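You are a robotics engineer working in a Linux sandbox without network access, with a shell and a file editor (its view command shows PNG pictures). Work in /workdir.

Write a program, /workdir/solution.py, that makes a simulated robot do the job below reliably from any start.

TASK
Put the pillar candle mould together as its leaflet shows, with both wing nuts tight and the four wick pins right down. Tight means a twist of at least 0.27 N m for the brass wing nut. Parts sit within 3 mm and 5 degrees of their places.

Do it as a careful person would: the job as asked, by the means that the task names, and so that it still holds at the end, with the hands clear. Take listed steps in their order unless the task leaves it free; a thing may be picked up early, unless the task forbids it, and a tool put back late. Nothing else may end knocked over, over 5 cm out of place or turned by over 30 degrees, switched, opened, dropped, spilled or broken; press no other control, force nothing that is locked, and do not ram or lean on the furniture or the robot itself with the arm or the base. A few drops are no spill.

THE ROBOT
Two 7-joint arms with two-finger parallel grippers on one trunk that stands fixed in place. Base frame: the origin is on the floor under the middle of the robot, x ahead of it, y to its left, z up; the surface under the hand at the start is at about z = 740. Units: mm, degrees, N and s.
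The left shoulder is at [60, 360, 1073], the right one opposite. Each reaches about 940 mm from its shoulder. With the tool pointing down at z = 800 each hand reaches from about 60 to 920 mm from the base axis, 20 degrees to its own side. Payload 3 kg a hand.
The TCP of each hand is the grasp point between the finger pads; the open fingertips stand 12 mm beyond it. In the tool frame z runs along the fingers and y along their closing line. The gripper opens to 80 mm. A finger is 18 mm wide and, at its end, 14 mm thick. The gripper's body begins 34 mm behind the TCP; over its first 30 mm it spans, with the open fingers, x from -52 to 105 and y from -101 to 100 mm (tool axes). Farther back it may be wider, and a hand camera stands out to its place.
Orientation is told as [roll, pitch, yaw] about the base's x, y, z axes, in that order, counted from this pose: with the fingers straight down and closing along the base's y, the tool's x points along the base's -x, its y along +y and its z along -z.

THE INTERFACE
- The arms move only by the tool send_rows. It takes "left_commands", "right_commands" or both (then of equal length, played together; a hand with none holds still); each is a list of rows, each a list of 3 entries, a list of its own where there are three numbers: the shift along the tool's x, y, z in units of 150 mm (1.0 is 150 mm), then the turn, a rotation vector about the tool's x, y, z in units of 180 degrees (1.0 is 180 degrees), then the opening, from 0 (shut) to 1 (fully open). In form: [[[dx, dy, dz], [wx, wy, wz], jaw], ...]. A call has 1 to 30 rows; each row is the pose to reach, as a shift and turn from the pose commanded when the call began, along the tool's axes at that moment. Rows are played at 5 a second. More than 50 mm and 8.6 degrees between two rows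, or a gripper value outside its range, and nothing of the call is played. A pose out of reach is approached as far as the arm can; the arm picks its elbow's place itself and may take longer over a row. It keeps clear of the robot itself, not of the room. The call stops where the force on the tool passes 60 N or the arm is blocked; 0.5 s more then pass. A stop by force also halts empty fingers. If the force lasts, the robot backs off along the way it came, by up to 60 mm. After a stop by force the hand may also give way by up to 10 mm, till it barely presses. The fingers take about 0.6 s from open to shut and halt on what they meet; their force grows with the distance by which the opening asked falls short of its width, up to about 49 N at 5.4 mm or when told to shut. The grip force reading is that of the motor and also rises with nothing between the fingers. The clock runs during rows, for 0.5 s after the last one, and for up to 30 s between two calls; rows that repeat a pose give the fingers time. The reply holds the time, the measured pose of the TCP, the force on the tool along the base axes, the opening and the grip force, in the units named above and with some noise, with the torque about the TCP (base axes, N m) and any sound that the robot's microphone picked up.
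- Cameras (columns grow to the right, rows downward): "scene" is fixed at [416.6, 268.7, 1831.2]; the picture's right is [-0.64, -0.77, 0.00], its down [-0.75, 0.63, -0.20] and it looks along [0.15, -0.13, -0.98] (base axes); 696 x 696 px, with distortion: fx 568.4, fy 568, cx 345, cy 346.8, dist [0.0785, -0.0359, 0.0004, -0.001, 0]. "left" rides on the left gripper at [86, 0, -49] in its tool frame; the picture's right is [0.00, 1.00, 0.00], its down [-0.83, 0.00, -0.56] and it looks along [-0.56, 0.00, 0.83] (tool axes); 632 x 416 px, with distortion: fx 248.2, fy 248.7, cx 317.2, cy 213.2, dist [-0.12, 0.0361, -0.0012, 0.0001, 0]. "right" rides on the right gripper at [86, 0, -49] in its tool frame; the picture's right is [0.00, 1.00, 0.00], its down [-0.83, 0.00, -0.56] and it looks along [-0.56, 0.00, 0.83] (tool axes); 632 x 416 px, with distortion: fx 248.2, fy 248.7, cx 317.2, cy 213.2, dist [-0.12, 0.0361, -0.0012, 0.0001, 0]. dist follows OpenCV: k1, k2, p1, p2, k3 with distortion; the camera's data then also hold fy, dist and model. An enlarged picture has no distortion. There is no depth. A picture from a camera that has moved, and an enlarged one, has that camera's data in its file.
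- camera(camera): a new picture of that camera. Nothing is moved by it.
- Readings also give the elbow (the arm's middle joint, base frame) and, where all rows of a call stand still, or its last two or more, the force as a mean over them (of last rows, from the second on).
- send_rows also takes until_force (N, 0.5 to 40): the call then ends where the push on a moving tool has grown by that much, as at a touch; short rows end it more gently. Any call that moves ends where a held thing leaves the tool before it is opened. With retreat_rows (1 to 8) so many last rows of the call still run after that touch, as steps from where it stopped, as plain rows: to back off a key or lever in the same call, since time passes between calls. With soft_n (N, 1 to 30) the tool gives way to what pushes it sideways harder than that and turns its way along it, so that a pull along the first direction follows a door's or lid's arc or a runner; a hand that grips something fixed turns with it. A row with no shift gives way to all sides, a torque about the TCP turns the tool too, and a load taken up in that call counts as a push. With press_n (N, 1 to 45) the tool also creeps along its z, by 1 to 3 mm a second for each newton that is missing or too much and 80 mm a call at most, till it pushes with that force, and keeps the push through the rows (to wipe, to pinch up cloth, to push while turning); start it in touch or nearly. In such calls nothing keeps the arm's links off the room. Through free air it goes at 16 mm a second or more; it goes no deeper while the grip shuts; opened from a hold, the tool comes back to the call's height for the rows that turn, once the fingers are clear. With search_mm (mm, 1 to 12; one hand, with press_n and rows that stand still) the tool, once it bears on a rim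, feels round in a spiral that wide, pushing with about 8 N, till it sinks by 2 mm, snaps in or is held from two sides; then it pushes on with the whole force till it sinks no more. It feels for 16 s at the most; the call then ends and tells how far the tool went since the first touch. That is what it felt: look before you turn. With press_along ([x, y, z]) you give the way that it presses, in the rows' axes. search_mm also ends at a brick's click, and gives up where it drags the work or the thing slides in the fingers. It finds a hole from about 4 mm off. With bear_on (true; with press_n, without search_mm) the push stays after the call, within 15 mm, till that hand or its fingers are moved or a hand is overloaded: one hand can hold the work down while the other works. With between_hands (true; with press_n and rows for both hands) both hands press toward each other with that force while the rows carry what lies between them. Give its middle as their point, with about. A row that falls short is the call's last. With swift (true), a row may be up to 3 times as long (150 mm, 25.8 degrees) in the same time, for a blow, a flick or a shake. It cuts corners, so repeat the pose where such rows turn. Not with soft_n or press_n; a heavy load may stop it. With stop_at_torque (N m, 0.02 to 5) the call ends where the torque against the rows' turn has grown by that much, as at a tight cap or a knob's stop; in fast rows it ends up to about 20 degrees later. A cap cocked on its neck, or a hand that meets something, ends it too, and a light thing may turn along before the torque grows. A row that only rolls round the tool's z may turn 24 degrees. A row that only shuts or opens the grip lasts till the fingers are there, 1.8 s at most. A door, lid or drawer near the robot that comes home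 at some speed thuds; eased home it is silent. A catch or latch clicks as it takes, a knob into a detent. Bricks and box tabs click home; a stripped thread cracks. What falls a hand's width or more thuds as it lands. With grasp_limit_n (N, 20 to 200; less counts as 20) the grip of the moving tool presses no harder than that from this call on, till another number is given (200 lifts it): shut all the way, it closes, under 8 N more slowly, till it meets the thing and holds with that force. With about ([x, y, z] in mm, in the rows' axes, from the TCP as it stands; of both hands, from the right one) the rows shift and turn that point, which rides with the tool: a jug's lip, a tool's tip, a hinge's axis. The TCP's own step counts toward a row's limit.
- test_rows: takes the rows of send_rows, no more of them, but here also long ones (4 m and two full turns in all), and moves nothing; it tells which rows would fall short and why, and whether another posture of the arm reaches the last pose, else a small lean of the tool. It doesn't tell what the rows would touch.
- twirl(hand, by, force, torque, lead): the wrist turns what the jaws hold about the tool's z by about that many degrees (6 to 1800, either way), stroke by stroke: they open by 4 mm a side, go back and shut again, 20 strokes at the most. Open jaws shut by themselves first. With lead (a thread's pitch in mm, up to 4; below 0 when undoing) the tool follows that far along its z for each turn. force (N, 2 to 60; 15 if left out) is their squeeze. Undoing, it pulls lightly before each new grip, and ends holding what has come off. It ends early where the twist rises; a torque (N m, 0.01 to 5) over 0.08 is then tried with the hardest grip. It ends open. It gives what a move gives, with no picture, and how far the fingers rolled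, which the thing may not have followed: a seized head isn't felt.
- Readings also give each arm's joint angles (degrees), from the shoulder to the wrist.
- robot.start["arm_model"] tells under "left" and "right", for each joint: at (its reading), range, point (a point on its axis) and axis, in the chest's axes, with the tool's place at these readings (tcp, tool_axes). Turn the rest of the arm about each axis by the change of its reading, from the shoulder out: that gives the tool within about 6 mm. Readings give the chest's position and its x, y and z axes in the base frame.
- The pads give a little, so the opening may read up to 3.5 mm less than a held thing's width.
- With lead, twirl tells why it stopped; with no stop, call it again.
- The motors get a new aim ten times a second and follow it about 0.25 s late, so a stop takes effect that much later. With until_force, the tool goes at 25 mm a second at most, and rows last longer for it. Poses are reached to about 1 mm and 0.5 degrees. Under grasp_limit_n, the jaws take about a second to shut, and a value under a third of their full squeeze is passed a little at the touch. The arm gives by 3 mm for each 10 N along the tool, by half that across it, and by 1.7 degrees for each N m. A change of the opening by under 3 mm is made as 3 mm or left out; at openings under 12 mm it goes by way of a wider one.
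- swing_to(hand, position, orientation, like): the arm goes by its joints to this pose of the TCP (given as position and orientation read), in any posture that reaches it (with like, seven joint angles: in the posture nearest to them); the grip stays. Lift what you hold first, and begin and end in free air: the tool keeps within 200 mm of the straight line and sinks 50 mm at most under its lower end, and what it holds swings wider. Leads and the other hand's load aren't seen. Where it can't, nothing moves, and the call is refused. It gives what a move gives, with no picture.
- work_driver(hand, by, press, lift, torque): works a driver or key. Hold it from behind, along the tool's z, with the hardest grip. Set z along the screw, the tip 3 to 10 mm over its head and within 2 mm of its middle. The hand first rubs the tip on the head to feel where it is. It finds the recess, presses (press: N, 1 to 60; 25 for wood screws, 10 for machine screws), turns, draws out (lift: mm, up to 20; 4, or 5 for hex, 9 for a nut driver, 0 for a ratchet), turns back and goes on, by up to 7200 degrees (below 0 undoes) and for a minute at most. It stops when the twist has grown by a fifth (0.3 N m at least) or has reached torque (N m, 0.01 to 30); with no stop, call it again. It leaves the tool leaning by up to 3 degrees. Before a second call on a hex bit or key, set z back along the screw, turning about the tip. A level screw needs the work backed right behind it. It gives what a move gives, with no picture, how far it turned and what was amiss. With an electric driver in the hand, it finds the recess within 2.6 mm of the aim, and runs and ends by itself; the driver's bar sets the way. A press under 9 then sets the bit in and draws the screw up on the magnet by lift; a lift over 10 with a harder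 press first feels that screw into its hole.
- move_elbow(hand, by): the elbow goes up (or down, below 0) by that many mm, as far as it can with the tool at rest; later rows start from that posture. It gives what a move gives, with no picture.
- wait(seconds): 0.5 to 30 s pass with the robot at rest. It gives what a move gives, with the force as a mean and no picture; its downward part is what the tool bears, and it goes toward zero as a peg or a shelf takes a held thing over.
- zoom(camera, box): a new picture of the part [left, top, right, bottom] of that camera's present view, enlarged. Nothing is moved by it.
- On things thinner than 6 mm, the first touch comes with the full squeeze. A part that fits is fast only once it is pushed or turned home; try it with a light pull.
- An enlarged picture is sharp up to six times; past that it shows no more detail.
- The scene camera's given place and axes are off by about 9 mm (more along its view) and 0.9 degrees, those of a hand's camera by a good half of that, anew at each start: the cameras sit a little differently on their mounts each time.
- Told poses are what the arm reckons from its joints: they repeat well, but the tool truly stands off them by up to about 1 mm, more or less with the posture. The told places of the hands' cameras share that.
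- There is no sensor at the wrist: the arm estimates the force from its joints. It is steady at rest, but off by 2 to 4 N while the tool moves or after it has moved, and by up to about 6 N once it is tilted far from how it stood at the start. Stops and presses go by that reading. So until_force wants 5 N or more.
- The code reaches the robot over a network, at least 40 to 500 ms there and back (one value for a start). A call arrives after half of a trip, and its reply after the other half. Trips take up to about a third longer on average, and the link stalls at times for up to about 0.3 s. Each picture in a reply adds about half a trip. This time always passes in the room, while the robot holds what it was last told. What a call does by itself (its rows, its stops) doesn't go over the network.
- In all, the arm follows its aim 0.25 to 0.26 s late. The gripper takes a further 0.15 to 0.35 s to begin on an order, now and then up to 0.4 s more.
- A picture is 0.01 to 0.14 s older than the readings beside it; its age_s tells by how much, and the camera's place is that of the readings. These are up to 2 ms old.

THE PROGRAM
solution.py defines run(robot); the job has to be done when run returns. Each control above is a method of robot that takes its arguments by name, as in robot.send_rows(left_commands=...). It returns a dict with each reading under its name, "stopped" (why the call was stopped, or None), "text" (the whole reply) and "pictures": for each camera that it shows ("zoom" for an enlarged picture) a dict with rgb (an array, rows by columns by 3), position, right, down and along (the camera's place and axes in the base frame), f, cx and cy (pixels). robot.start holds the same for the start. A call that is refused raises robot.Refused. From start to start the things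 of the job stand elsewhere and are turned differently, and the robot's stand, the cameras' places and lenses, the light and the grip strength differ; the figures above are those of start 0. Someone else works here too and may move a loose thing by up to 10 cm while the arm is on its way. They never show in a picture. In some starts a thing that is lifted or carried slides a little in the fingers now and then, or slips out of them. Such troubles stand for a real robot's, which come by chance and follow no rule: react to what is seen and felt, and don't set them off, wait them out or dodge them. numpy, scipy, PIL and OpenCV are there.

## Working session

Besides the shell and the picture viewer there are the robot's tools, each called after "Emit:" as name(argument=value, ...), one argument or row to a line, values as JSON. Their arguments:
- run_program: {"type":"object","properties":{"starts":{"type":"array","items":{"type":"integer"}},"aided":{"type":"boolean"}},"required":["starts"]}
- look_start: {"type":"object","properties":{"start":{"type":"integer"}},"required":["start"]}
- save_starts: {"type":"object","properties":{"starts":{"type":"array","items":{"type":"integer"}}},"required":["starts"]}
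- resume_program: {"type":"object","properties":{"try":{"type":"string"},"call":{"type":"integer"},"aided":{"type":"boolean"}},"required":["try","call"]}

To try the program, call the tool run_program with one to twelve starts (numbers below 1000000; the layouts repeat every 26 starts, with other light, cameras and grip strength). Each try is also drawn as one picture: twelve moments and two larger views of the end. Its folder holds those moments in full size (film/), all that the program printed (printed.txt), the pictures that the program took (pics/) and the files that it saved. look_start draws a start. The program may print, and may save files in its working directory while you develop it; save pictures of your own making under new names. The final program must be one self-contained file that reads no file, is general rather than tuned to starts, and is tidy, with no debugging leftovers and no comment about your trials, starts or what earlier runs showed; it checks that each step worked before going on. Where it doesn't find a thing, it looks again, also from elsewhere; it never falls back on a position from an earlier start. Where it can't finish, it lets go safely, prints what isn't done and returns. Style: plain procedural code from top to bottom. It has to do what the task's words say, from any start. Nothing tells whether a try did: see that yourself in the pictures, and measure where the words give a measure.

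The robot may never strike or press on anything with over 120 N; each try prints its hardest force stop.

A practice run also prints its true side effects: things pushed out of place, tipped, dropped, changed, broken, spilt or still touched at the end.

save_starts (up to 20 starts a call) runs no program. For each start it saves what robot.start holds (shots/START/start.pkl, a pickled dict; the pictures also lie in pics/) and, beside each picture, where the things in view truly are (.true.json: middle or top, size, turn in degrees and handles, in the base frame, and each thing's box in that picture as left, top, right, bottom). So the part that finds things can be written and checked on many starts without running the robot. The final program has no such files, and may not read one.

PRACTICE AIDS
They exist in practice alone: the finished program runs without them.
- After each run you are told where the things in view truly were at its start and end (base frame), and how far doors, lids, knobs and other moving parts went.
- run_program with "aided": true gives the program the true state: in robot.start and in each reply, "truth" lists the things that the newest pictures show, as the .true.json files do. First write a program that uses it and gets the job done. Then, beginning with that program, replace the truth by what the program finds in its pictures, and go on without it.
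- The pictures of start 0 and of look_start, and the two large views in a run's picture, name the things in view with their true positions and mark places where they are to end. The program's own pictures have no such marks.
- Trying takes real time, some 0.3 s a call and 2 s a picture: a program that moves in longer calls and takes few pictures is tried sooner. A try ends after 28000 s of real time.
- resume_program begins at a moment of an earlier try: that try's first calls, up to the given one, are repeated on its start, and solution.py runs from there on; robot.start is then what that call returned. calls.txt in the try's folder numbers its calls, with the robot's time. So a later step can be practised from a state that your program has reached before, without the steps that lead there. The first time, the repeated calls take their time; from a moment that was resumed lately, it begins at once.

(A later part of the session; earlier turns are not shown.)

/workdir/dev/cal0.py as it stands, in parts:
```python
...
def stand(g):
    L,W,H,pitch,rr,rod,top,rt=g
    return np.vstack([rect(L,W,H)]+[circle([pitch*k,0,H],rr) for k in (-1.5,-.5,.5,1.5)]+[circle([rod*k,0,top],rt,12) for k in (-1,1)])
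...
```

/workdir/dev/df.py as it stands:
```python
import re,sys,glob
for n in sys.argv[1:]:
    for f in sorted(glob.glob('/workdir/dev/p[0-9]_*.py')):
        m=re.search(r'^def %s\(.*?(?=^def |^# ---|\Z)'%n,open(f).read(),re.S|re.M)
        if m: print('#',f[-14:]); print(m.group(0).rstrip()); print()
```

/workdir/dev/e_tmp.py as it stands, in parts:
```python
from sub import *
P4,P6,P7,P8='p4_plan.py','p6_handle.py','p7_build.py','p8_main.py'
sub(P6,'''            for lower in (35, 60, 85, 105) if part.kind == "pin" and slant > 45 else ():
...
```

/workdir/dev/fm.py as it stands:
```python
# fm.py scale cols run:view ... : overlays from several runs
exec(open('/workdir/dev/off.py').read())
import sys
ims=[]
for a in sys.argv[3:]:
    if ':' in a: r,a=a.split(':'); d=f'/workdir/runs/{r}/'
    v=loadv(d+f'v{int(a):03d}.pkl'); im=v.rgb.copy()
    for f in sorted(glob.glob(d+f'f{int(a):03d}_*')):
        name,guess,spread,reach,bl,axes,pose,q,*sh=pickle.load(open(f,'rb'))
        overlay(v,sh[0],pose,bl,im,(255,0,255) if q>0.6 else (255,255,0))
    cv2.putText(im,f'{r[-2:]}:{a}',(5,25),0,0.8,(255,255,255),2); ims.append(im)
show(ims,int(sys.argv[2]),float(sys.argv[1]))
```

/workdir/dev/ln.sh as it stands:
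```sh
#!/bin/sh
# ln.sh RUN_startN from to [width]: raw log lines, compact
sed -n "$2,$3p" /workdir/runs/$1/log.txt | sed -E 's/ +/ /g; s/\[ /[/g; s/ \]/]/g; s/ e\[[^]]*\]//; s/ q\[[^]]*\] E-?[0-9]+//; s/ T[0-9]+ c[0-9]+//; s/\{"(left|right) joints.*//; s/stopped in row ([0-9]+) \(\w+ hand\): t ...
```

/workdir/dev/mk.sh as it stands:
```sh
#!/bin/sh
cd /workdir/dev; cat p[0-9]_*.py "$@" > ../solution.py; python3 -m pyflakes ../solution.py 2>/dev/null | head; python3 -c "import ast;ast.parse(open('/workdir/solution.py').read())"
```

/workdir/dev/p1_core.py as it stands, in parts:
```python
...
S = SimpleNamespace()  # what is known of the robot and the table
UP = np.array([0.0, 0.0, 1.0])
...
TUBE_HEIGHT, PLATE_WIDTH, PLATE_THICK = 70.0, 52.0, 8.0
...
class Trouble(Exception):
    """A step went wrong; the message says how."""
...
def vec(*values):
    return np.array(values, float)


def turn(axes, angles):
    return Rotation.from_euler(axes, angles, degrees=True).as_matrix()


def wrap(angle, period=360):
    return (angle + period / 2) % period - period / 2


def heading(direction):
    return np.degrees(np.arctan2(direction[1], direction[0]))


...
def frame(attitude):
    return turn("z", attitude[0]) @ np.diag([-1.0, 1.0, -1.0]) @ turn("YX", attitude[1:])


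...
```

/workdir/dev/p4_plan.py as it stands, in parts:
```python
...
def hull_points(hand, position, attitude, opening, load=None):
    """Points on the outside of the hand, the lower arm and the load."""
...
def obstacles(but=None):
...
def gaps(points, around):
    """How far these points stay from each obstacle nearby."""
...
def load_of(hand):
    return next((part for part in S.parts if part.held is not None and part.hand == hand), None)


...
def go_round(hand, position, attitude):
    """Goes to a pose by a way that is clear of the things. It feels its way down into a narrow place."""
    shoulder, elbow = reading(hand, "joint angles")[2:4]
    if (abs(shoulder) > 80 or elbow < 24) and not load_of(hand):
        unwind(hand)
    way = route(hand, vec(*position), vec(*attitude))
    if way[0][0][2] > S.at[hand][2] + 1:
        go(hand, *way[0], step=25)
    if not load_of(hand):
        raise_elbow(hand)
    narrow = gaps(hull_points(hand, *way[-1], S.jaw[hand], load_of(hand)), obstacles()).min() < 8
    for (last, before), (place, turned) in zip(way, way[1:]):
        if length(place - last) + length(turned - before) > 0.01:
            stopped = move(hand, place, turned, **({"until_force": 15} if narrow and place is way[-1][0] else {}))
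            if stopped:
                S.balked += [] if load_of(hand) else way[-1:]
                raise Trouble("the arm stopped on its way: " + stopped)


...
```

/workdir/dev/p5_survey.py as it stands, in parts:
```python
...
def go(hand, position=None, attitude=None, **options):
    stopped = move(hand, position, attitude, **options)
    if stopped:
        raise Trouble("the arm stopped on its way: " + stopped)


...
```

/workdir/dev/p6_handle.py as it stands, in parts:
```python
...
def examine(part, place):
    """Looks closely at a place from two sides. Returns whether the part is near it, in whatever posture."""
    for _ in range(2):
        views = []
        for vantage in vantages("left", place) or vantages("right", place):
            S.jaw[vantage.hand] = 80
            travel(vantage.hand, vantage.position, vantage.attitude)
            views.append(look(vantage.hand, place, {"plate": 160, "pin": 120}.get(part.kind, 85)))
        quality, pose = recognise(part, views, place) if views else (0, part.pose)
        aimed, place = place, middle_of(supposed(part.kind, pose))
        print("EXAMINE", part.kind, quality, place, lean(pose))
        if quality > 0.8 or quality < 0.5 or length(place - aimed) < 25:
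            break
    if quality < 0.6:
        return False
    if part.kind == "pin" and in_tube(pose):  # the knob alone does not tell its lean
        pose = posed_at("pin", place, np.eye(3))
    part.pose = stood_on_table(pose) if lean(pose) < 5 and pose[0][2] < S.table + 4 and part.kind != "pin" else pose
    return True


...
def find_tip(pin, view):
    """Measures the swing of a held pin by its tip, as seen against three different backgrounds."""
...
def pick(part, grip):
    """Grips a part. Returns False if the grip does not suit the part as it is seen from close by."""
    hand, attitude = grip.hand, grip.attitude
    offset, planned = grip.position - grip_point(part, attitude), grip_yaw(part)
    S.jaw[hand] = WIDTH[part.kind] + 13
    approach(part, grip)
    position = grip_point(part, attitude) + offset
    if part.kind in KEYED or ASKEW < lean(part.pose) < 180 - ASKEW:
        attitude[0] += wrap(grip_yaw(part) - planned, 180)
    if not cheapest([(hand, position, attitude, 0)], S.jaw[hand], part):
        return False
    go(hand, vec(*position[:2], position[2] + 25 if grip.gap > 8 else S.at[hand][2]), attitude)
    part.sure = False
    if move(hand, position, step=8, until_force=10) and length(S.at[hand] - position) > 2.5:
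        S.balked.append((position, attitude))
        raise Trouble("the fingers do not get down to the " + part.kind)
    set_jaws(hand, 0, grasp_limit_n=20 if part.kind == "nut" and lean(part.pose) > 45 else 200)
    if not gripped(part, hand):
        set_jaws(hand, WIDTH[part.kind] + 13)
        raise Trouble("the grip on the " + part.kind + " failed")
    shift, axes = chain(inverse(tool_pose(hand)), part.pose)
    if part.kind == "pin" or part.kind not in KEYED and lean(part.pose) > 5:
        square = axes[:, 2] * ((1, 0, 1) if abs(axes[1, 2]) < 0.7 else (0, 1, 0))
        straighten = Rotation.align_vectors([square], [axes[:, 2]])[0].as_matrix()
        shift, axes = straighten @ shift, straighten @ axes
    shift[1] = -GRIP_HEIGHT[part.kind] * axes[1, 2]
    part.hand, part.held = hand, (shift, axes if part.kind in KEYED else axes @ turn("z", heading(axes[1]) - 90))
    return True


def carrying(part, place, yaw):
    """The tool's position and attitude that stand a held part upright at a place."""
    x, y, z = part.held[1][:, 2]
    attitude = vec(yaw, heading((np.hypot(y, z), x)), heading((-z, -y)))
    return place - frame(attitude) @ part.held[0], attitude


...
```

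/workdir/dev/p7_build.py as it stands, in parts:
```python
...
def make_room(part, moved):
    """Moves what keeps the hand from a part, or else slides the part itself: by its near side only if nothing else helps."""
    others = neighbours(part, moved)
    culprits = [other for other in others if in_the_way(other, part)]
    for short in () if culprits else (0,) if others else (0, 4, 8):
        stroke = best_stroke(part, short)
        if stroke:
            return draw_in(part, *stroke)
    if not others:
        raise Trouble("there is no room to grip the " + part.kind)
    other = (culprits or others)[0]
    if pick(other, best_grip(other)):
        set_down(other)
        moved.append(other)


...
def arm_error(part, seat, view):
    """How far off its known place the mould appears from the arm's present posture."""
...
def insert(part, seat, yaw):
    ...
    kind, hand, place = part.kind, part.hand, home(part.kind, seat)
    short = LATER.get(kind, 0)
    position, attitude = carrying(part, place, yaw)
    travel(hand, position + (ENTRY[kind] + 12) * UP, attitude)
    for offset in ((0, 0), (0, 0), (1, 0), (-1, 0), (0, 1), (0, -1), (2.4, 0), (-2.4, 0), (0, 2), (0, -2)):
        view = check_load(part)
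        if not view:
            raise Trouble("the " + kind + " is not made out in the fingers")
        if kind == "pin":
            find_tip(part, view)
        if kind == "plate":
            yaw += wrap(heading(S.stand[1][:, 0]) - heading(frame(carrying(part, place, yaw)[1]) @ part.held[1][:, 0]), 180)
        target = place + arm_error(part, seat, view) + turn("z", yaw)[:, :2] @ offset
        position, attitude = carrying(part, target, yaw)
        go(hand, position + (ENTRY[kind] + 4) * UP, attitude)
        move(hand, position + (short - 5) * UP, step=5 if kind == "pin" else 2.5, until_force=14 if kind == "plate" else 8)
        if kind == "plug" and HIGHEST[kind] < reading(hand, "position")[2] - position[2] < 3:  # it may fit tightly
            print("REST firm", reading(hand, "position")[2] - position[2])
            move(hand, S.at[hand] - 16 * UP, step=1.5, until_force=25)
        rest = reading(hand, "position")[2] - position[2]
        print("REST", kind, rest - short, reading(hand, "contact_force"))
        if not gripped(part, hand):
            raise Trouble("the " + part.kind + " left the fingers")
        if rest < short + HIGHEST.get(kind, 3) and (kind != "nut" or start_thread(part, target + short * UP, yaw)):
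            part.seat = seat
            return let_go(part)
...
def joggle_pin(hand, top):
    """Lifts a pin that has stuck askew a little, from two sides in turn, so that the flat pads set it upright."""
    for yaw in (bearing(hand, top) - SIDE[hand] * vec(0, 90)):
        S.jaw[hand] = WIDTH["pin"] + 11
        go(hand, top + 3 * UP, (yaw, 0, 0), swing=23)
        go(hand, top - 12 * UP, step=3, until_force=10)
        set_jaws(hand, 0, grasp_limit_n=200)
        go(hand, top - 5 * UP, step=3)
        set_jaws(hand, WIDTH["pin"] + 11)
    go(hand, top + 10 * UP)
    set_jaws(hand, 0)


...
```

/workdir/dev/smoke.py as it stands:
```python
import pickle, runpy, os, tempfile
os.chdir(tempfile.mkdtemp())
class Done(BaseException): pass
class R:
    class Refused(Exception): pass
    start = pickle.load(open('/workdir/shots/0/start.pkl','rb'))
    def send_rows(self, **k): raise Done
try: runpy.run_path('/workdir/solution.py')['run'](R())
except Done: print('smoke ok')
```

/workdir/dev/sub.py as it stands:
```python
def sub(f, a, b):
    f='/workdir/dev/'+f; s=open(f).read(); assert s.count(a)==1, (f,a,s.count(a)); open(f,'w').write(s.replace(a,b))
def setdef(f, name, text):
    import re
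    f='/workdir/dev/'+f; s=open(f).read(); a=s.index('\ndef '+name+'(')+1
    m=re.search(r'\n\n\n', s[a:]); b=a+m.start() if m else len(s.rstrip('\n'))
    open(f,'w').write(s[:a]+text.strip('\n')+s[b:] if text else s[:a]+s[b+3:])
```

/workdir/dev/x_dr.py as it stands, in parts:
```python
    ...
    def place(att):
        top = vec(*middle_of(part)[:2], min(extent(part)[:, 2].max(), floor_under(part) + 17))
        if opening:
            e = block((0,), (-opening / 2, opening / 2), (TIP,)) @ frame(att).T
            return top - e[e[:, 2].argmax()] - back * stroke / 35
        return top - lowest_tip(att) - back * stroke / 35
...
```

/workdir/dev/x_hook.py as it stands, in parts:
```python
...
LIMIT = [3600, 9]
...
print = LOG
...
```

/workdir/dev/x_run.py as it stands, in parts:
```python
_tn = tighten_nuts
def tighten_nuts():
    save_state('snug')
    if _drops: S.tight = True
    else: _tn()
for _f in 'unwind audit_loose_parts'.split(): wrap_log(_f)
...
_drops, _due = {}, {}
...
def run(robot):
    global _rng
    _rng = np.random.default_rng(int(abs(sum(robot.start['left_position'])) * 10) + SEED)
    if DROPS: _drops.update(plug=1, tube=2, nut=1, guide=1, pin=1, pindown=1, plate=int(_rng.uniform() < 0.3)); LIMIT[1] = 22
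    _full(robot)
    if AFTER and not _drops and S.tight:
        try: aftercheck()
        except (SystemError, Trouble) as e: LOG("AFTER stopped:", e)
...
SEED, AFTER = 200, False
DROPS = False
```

```bash
cd /workdir/dev; python3 df.py move go send set_jaws resync; for s in 80 93; do n=$(grep -n "Setback: the guide for" ../runs/057_start$s/log.txt | head -1 | cut -d: -f1); ./ln.sh 057_start$s $((n-8)) $((n)) 130; done; n=$(grep -n "Setback: the guide is not seen" ../runs/057_start105/log.txt | head -1 | cut -d: -f1); ./ln.sh 057_start105 $((n-14)) $((n+70)) 130 | awk 'NR<16 || !/^ [lr] /'
```

```text
# dev/p1_core.py
def move(hand, position=None, attitude=None, step=45.0, swing=8.0, rest=1, **options):
    """Goes straight to a pose. Returns why the arm stopped early, or None."""
    goal = S.at[hand] if position is None else np.array(position, float)
    end = S.att[hand] if attitude is None else np.array(attitude, float)
    while True:
        start, begin = S.at[hand], S.att[hand]
        axes = frame(begin)
        count = int(max(1, np.ceil(length(goal - start) / step), np.ceil(length(end - begin) / swing)))
        rows = []
        for k in range(1, min(count, 20) + 1):
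            S.at[hand], S.att[hand] = start + (goal - start) * k / count, begin + (end - begin) * k / count
            rotation = Rotation.from_matrix(axes.T @ frame(S.att[hand])).as_rotvec(degrees=True)
            rows.append(row((S.at[hand] - start) @ axes, rotation, S.jaw[hand]))
        stopped = send(hand, rows + rows[-1:] * rest, **options)
        off, askew = reading(hand, "position") - S.at[hand], tool_attitude(hand) - S.att[hand]
        free = reading(hand, "contact_force")[2] < 5
        if stopped or free and (length(off) > 2.5 or length(askew) > 1.5):
            resync(hand)
        elif free:
            S.at[hand], S.att[hand] = S.at[hand] + 0.4 * off, S.att[hand] + 0.4 * askew
        if not stopped and length(off) > 12:
            stopped = "fell short"
        if stopped or count <= 20:
            return stopped

# v/p5_survey.py
def go(hand, position=None, attitude=None, **options):
    stopped = move(hand, position, attitude, **options)
    if stopped:
        raise Trouble("the arm stopped on its way: " + stopped)

# dev/p1_core.py
def send(hand, rows, **options):
    S.reply = S.robot.send_rows(**{hand + "_commands": rows}, **options)
    return S.reply["stopped"]

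# dev/p1_core.py
def set_jaws(hand, opening, **options):
    S.jaw[hand] = opening
    send(hand, [row((0, 0, 0), (0, 0, 0), opening)] * 3, **options)
    return float(reading(hand, "opening"))

# dev/p1_core.py
def resync(hand):
    S.at[hand], S.att[hand] = reading(hand, "position"), tool_attitude(hand)

 l 8r p[639.1 153.1 981.4] a[-148.4 51.1 -0.2] F[-0.4 0.6 0.8] Tz0.09 o12.6 g63.2 t1441.1 
 l 2r p[638.8 152.4 969.6] a[-148.4 51. -0.2] F[0. 0.8 1.1] Tz0.05 o12.6 g62.8 t1442.3 
 fit None v149 q0.87 n14 d[-0.42 -0.1 -0.34] r[-0.24 0.21 0.]
 l 2r p[649. 135.6 979.4] a[-148.4 51. -0.2] F[-0.8 1.1 0.4] Tz0.14 o12.6 g63.2 t1443.8 
 l 2r p[633.9 160.9 991.5] a[-148.4 51. -0.2] F[0.6 0.3 0.2] Tz0.22 o12.6 g63.3 t1445.4 
TIP 1.65 0.16 0.10 50.98
 fit guide v149 q0.42 n18 d[-0.51 -0.27 -0.] r[0. -0. -0.]
ARM [-0.51 -0.27 -0.] 0.42
Setback: the guide for the pin is not in its place
 l 8r p[635.8 63.9 1000.2] a[-156. 52.6 -0.2] F[-0.6 0.9 0.] Tz0.03 o12.8 g38.2 t1519.3 
 l 2r p[636.1 64.2 988.] a[-156. 52.5 -0.2] F[-1.5 2.2 1.6] Tz-0.01 o12.8 g38.4 t1520.3 
 fit None v159 q1.00 n15 d[-0.1 0. -1.44] r[-0.9 -0.06 0.]
 l 2r p[643.9 46.3 998.] a[-155.9 52.5 -0.2] F[-1.2 2.6 1.5] Tz-0.16 o12.8 g38.2 t1521.6 
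 l 2r p[632.2 72.5 1010.3] a[-155.9 52.5 -0.2] F[-2.8 -0.1 2.3] Tz0.0 o12.8 g37.6 t1522.7 
TIP 1.50 0.13 0.10 52.51
 fit guide v159 q0.40 n19 d[-0.5 -0.45 -0.] r[0. -0. -0.]
ARM [-0.5 -0.45 -0.] 0.40
Setback: the guide for the pin is not in its place
 l 3r p[460.1 -96.8 758.7] a[-3.7 0.1 0.2] F[-0.6 -0.2 -0.5] Tz-0.08 o35.6 g41.6 t1209.0 {'grasp_limit_n': 200} 
insert guide@[460.17 -97.17 738.31] 27.0 58.15
 l 7r p[460. -97.2 884.6] a[-3.6 0.1 0.2] F[1.4 -0.5 -2.2] Tz-0.06 o35.6 g42.2 t1211.4 
 l 9r p[645.2 37.7 884.8] a[58.3 -0.2 0.2] F[0. 0.7 -0.6] Tz-0.01 o35.6 g42.2 t1214.2 
 l 2r p[644.6 37.1 874.7] a[58.3 -0.2 0.3] F[0.1 0.7 -1.8] Tz0.03 o35.6 g41.7 t1215.5 
 fit guide v109 q0.90 n127 d[1.17 0.15 -0.77] r[-0.27 0.48 -0.02]
 fit plate v109 q0.96 n97 d[-0.02 -0.31 0.] r[0. -0. -0.]
ARM [-0.02 -0.31 0.] 0.95
 l 2r p[645.6 37.8 866.3] a[58.3 -0.2 0.3] F[-0.7 0.1 -1.7] Tz-0.08 o35.6 g42.2 t1217.5 
 l 8r p[645.6 37.5 856.5] a[58.3 -0.2 0.2] F[0.8 0.1 -1.9] Tz-0.09 o35.6 g41.7 t1219.7 {'uf': 8} !7 changed by as much as w 
REST guide 0.52 [0.8 0.1 -1.9]
 l 3r p[644.7 38.4 856.5] a[58.3 -0.2 0.3] F[0.5 0.4 -2.] Tz0.06 o48.7 g0.1 t1221.5 
 l 4r p[644.4 38.1 916.3] a[58.3 -0.2 0.3] F[0.5 0.4 -1.7] Tz-0.16 o48.7 g0.1 t1223.1 
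 fit guide v110 q0.30 n81 d[0.65 -1.82 -0.1] r[0.06 0.08 0.06]
Setback: the guide is not seen in its place
clear_hand left
clear_hand right
look_at_mould 
 fit stand v111 q0.98 n149 d[0.11 0.19 -0.03] r[0. -0. -0.02]
 fit stand v111 q0.97 n148 d[0. 0.04 -0.03] r[0. -0. -0.]
audit_loose_parts 
audit_mould [namespace(hand='left', lens={'position'
 fit guide v111 q0.45 n112 d[0.75 -0.75 0.01] r[-0.22 -0.02 -0.01]
A guide is not in its place.
 fit guide v111 q0.88 n138 d[-0.05 -0.21 0.13] r[0.04 0.13 0.05]
 fit guide v111 q0.87 n140 d[0.18 0.1 0.22] r[0.03 0.13 0.04]
 fit nut v111 q0.87 n64 d[0.23 -0.98 0.62] r[0.09 -0. -4.97]
 fit nut v111 q0.86 n63 d[-0.01 0.46 0.92] r[0.02 0.04 -4.03]
search guide@[645.05 38.02 835.8]
examine guide@[645.05 38.02 835.8] [645.05 38.02 842.82]
 recognise guide v[118, 119] at [645.05 38.02 842.82]
EXAMINE guide 0.88 [648.22 37.07 846.69] 23.81
draw_in guide@[650.97 36.38 840.26] namespace(hand='left', position=array([6 [68.42 41.45 0.] False
 fit guide v120 q0.95 n174 d[0.18 -0.79 -0.08] r[-0.08 0.15 -0.15]
examine guide@[692.2 60.46 840.18] [689.47 61.18 755.4]
 recognise guide v[121, 122] at [689.47 61.18 755.4]
EXAMINE guide 0.92 [701.95 53.93 746.36] 0.60
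pick guide@[701.88 53.92 738.4] namespace(hand='left', position=array([7
 fit guide v123 q0.93 n164 d[0.99 -0.26 0.06] r[0. 0.03 0.46]
set_down guide@[702.87 53.66 738.46]
 fit guide v124 q0.86 n28 d[-0.7 0.36 0.45] r[-0.02 -0.38 0.]
```

```bash
cd /workdir/dev; python3 fm.py 0.55 3 057_start80:149 057_start93:159 057_start105:109 110 118 119; cat > t52.py <<'E'
import glob,re
for f in sorted(glob.glob('/workdir/runs/057*/log.txt')):
    T=open(f).read(); out=[]
    for m in re.finditer(r'TIP (\S+) (\S+) (\S+) (\S+)\n.*q([\d.]+) n(\d+).*\nARM.*\n((?:    .*\n)*)(REST pin (\S+)|Setback)',T):
        out.append(f'{float(m[4]):.0f}°:{float(m[1]):.1f} s{float(m[2]):.2f}/{float(m[3]):.2f} q{m[5]} n{m[6]} '+(f'R{float(m[9]):.0f}' if m[9] else '!'))
    print(f[23:26],' | '.join(out), [round(float(x),1) for x in re.findall(r'PRESS (\S+)',T[T.find('=== pin'):])])
E
python3 t52.py
```

```text
105 2°:1.1 s0.46/0.18 q0.89 n78 R-5 | -1°:0.0 s0.58/0.15 q0.86 n76 R-5 | -9°:0.3 s0.34/0.16 q0.88 n77 R-5 | -21°:-0.4 s0.39/0.12 q0.91 n78 R-5 [-0.5, -0.6, -0.4, -0.7, -0.3]
55/ -0°:0.8 s0.40/0.22 q0.85 n73 R-5 | 2°:0.8 s0.43/0.19 q0.88 n75 R-6 | -9°:0.3 s0.33/0.17 q0.90 n74 R-5 | -21°:0.0 s0.37/0.13 q0.87 n74 R-5 [-0.6, -0.6, -0.2, -0.7, -0.5]
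61/ -11°:0.0 s0.38/0.20 q0.94 n78 R-5 | -19°:0.3 s0.44/0.16 q0.90 n77 R-5 | -51°:-1.9 s0.45/0.13 q0.87 n48 R-5 | -11°:0.3 s0.20/0.13 q0.84 n70 R-5 [-0.6, -0.5, -0.7, -0.8, -0.9]
78/ -0°:0.3 s0.59/0.21 q0.90 n78 R-5 | 2°:1.1 s0.56/0.18 q0.85 n70 R-5 | 1°:0.6 s0.50/0.15 q0.90 n76 R-5 | -1°:0.3 s0.60/0.22 q0.90 n73 R-4 [-0.2, -0.3, -0.6, -0.5, -0.8]
80/ 42°:1.4 s0.35/0.26 q0.73 n39 R-5 | 39°:0.6 s0.39/0.19 q0.71 n53 R-5 | 51°:1.7 s0.16/0.10 q0.42 n18 ! | -43°:0.9 s0.46/0.18 q0.88 n77 R-5 | -22°:0.3 s0.40/0.26 q0.86 n76 R-5 [0.1, 0.1, -0.1, -0.8, -1.0]
83/ 0°:0.5 s0.38/0.13 q0.90 n70 R-5 | 1°:0.6 s0.41/0.16 q0.84 n68 R-5 | -1°:0.0 s0.33/0.24 q0.87 n73 R-5 | 2°:1.4 s0.51/0.12 q0.87 n68 R-5 [-0.3, -0.4, -0.6, -0.5, -0.3]
84/ -22°:-0.3 s0.37/0.14 q0.90 n78 R-5 | -29°:0.5 s0.41/0.25 q0.88 n80 R-5 | -38°:0.5 s0.25/0.10 q0.93 n79 R-6 | -52°:0.3 s0.42/0.12 q0.89 n48 R-5 [-0.3, -0.7, -0.7, -0.9, -0.5]
86/ -10°:0.6 s0.67/0.14 q0.91 n73 R-5 | -18°:0.9 s0.32/0.12 q0.90 n78 R-5 | -28°:1.2 s0.36/0.12 q0.89 n81 R-5 | -53°:-1.8 s0.38/0.11 q1.00 n27 R-5 [-0.6, -0.7, -0.7, -0.7, -0.6]
88/  []
89/ 1°:0.5 s0.47/0.19 q0.90 n78 R-4 | 2°:0.8 s0.47/0.15 q0.87 n76 R-5 | -0°:0.9 s0.30/0.18 q0.87 n78 R-5 | -11°:0.2 s0.37/0.18 q0.86 n78 R-5 [-0.4, -0.5, -0.3, -0.6, -0.7]
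92/ -1°:0.2 s0.50/0.17 q0.86 n72 R-5 | -8°:0.9 s0.47/0.16 q0.89 n74 R-4 | -18°:1.8 s0.25/0.17 q0.90 n77 R-5 | -42°:-0.3 s0.36/0.13 q0.90 n74 R-5 [-0.4, -0.3, -0.2, -0.4, -0.3]
93/ 11°:0.5 s0.37/0.17 q0.82 n72 R-5 | 18°:0.2 s0.32/0.22 q0.79 n66 R-5 | 28°:0.5 s0.38/0.21 q0.81 n61 R-4 | 53°:1.5 s0.14/0.11 q0.40 n19 ! | -44°:-0.3 s0.36/0.15 q0.87 n76 R-5 [-0.4, -0.3, -0.6, -0.6, -0.5]
```

View /workdir/dev/m.png

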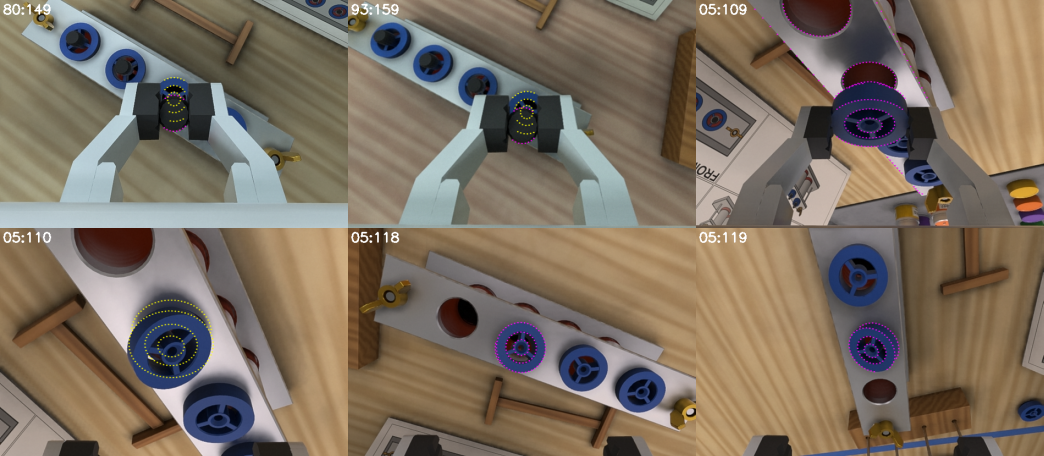

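```bash
cd /workdir/dev; python3 - <<'E'
from sub import *
sub('p7_build.py','''        if kind == "pin":
            find_tip(part, view)
        if kind == "plate":
            yaw += wrap(heading(S.stand[1][:, 0]) - heading(frame(carrying(part, place, yaw)[1]) @ part.held[1][:, 0]), 180)
        target = place + arm_error(part, seat, view) + turn("z", yaw)[:, :2] @ offset
''','''        target = place + arm_error(part, seat, view) + turn("z", yaw)[:, :2] @ offset
        if kind == "pin":
            find_tip(part, view)
        if kind == "plate":
            yaw += wrap(heading(S.stand[1][:, 0]) - heading(frame(carrying(part, place, yaw)[1]) @ part.held[1][:, 0]), 180)
''')
sub('p7_build.py','''        go(hand, top + 3 * UP, (yaw, 0, 0), swing=23)
''','''        go(hand, top + 3 * UP, (yaw, 0, 0))
''')
sub('p7_build.py','''    if not others:
        raise Trouble("there is no room to grip the " + part.kind)
''','''    if not others:
        part.sure = False
        raise Trouble("there is no room to grip the " + part.kind)
''')
sub('p6_handle.py','''    if quality < 0.6:
        return False
''','''    if quality < (0.8 if part.kind == "plate" else 0.6):  # the stand looks much like the plate
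        return False
''')
sub('p6_handle.py','''    go(hand, vec(*position[:2], position[2] + 25 if grip.gap > 8 else S.at[hand][2]), attitude)
''','''    go(hand, vec(*position[:2], S.at[hand][2]), attitude)
''')
sub('p4_plan.py','''    narrow = gaps(hull_points(hand, *way[-1], S.jaw[hand], load_of(hand)), obstacles()).min() < 8
''','''    points = hull_points(hand, *way[-1], S.jaw[hand], load_of(hand))
    narrow = gaps(points, obstacles()).min() < 8 or points[:, 2].min() < S.table + TUBE_HEIGHT
''')
sub('p4_plan.py','It feels its way down into a narrow place.','It feels its way down into a low or narrow place.')
E
grep -n "\.gap\b\|gap=" p?_*.py; python3 df.py joggle_pin
```

```text
p4_plan.py:130:                best = SimpleNamespace(hand=hand, position=position, attitude=vec(*attitude), cost=cost, gap=gap.min())
p7_build.py:229:def screw_down(nut, hand, gap=None):
# ev/p7_build.py
def joggle_pin(hand, top):
    """Lifts a pin that has stuck askew a little, from two sides in turn, so that the flat pads set it upright."""
    for yaw in (bearing(hand, top) - SIDE[hand] * vec(0, 90)):
        S.jaw[hand] = WIDTH["pin"] + 11
        go(hand, top + 3 * UP, (yaw, 0, 0))
        go(hand, top - 12 * UP, step=3, until_force=10)
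        set_jaws(hand, 0, grasp_limit_n=200)
        go(hand, top - 5 * UP, step=3)
        set_jaws(hand, WIDTH["pin"] + 11)
    go(hand, top + 10 * UP)
    set_jaws(hand, 0)
```

```bash
cd /workdir/dev; python3 - <<'E'
from sub import *
sub('p4_plan.py',', cost=cost, gap=gap.min())',', cost=cost)')
sub('x_run.py','''    if _drops: S.tight = True
    else: _tn()''','''    if _drops and DROPS is True: S.tight = True
    else: _tn()''')
sub('x_run.py','''    if DROPS: _drops''','''    if DROPS == 'plate': _drops.update(plate=1); LIMIT[1] = 15
    if DROPS is True: _drops''')
sub('x_run.py','DROPS = False',"DROPS = 'plate'")
E
grep -l crack ../runs/05*/log.txt; ./mk.sh x_hook.py x_run.py; python3 smoke.py 2>&1 | tail -5
```

```text
smoke ok
```

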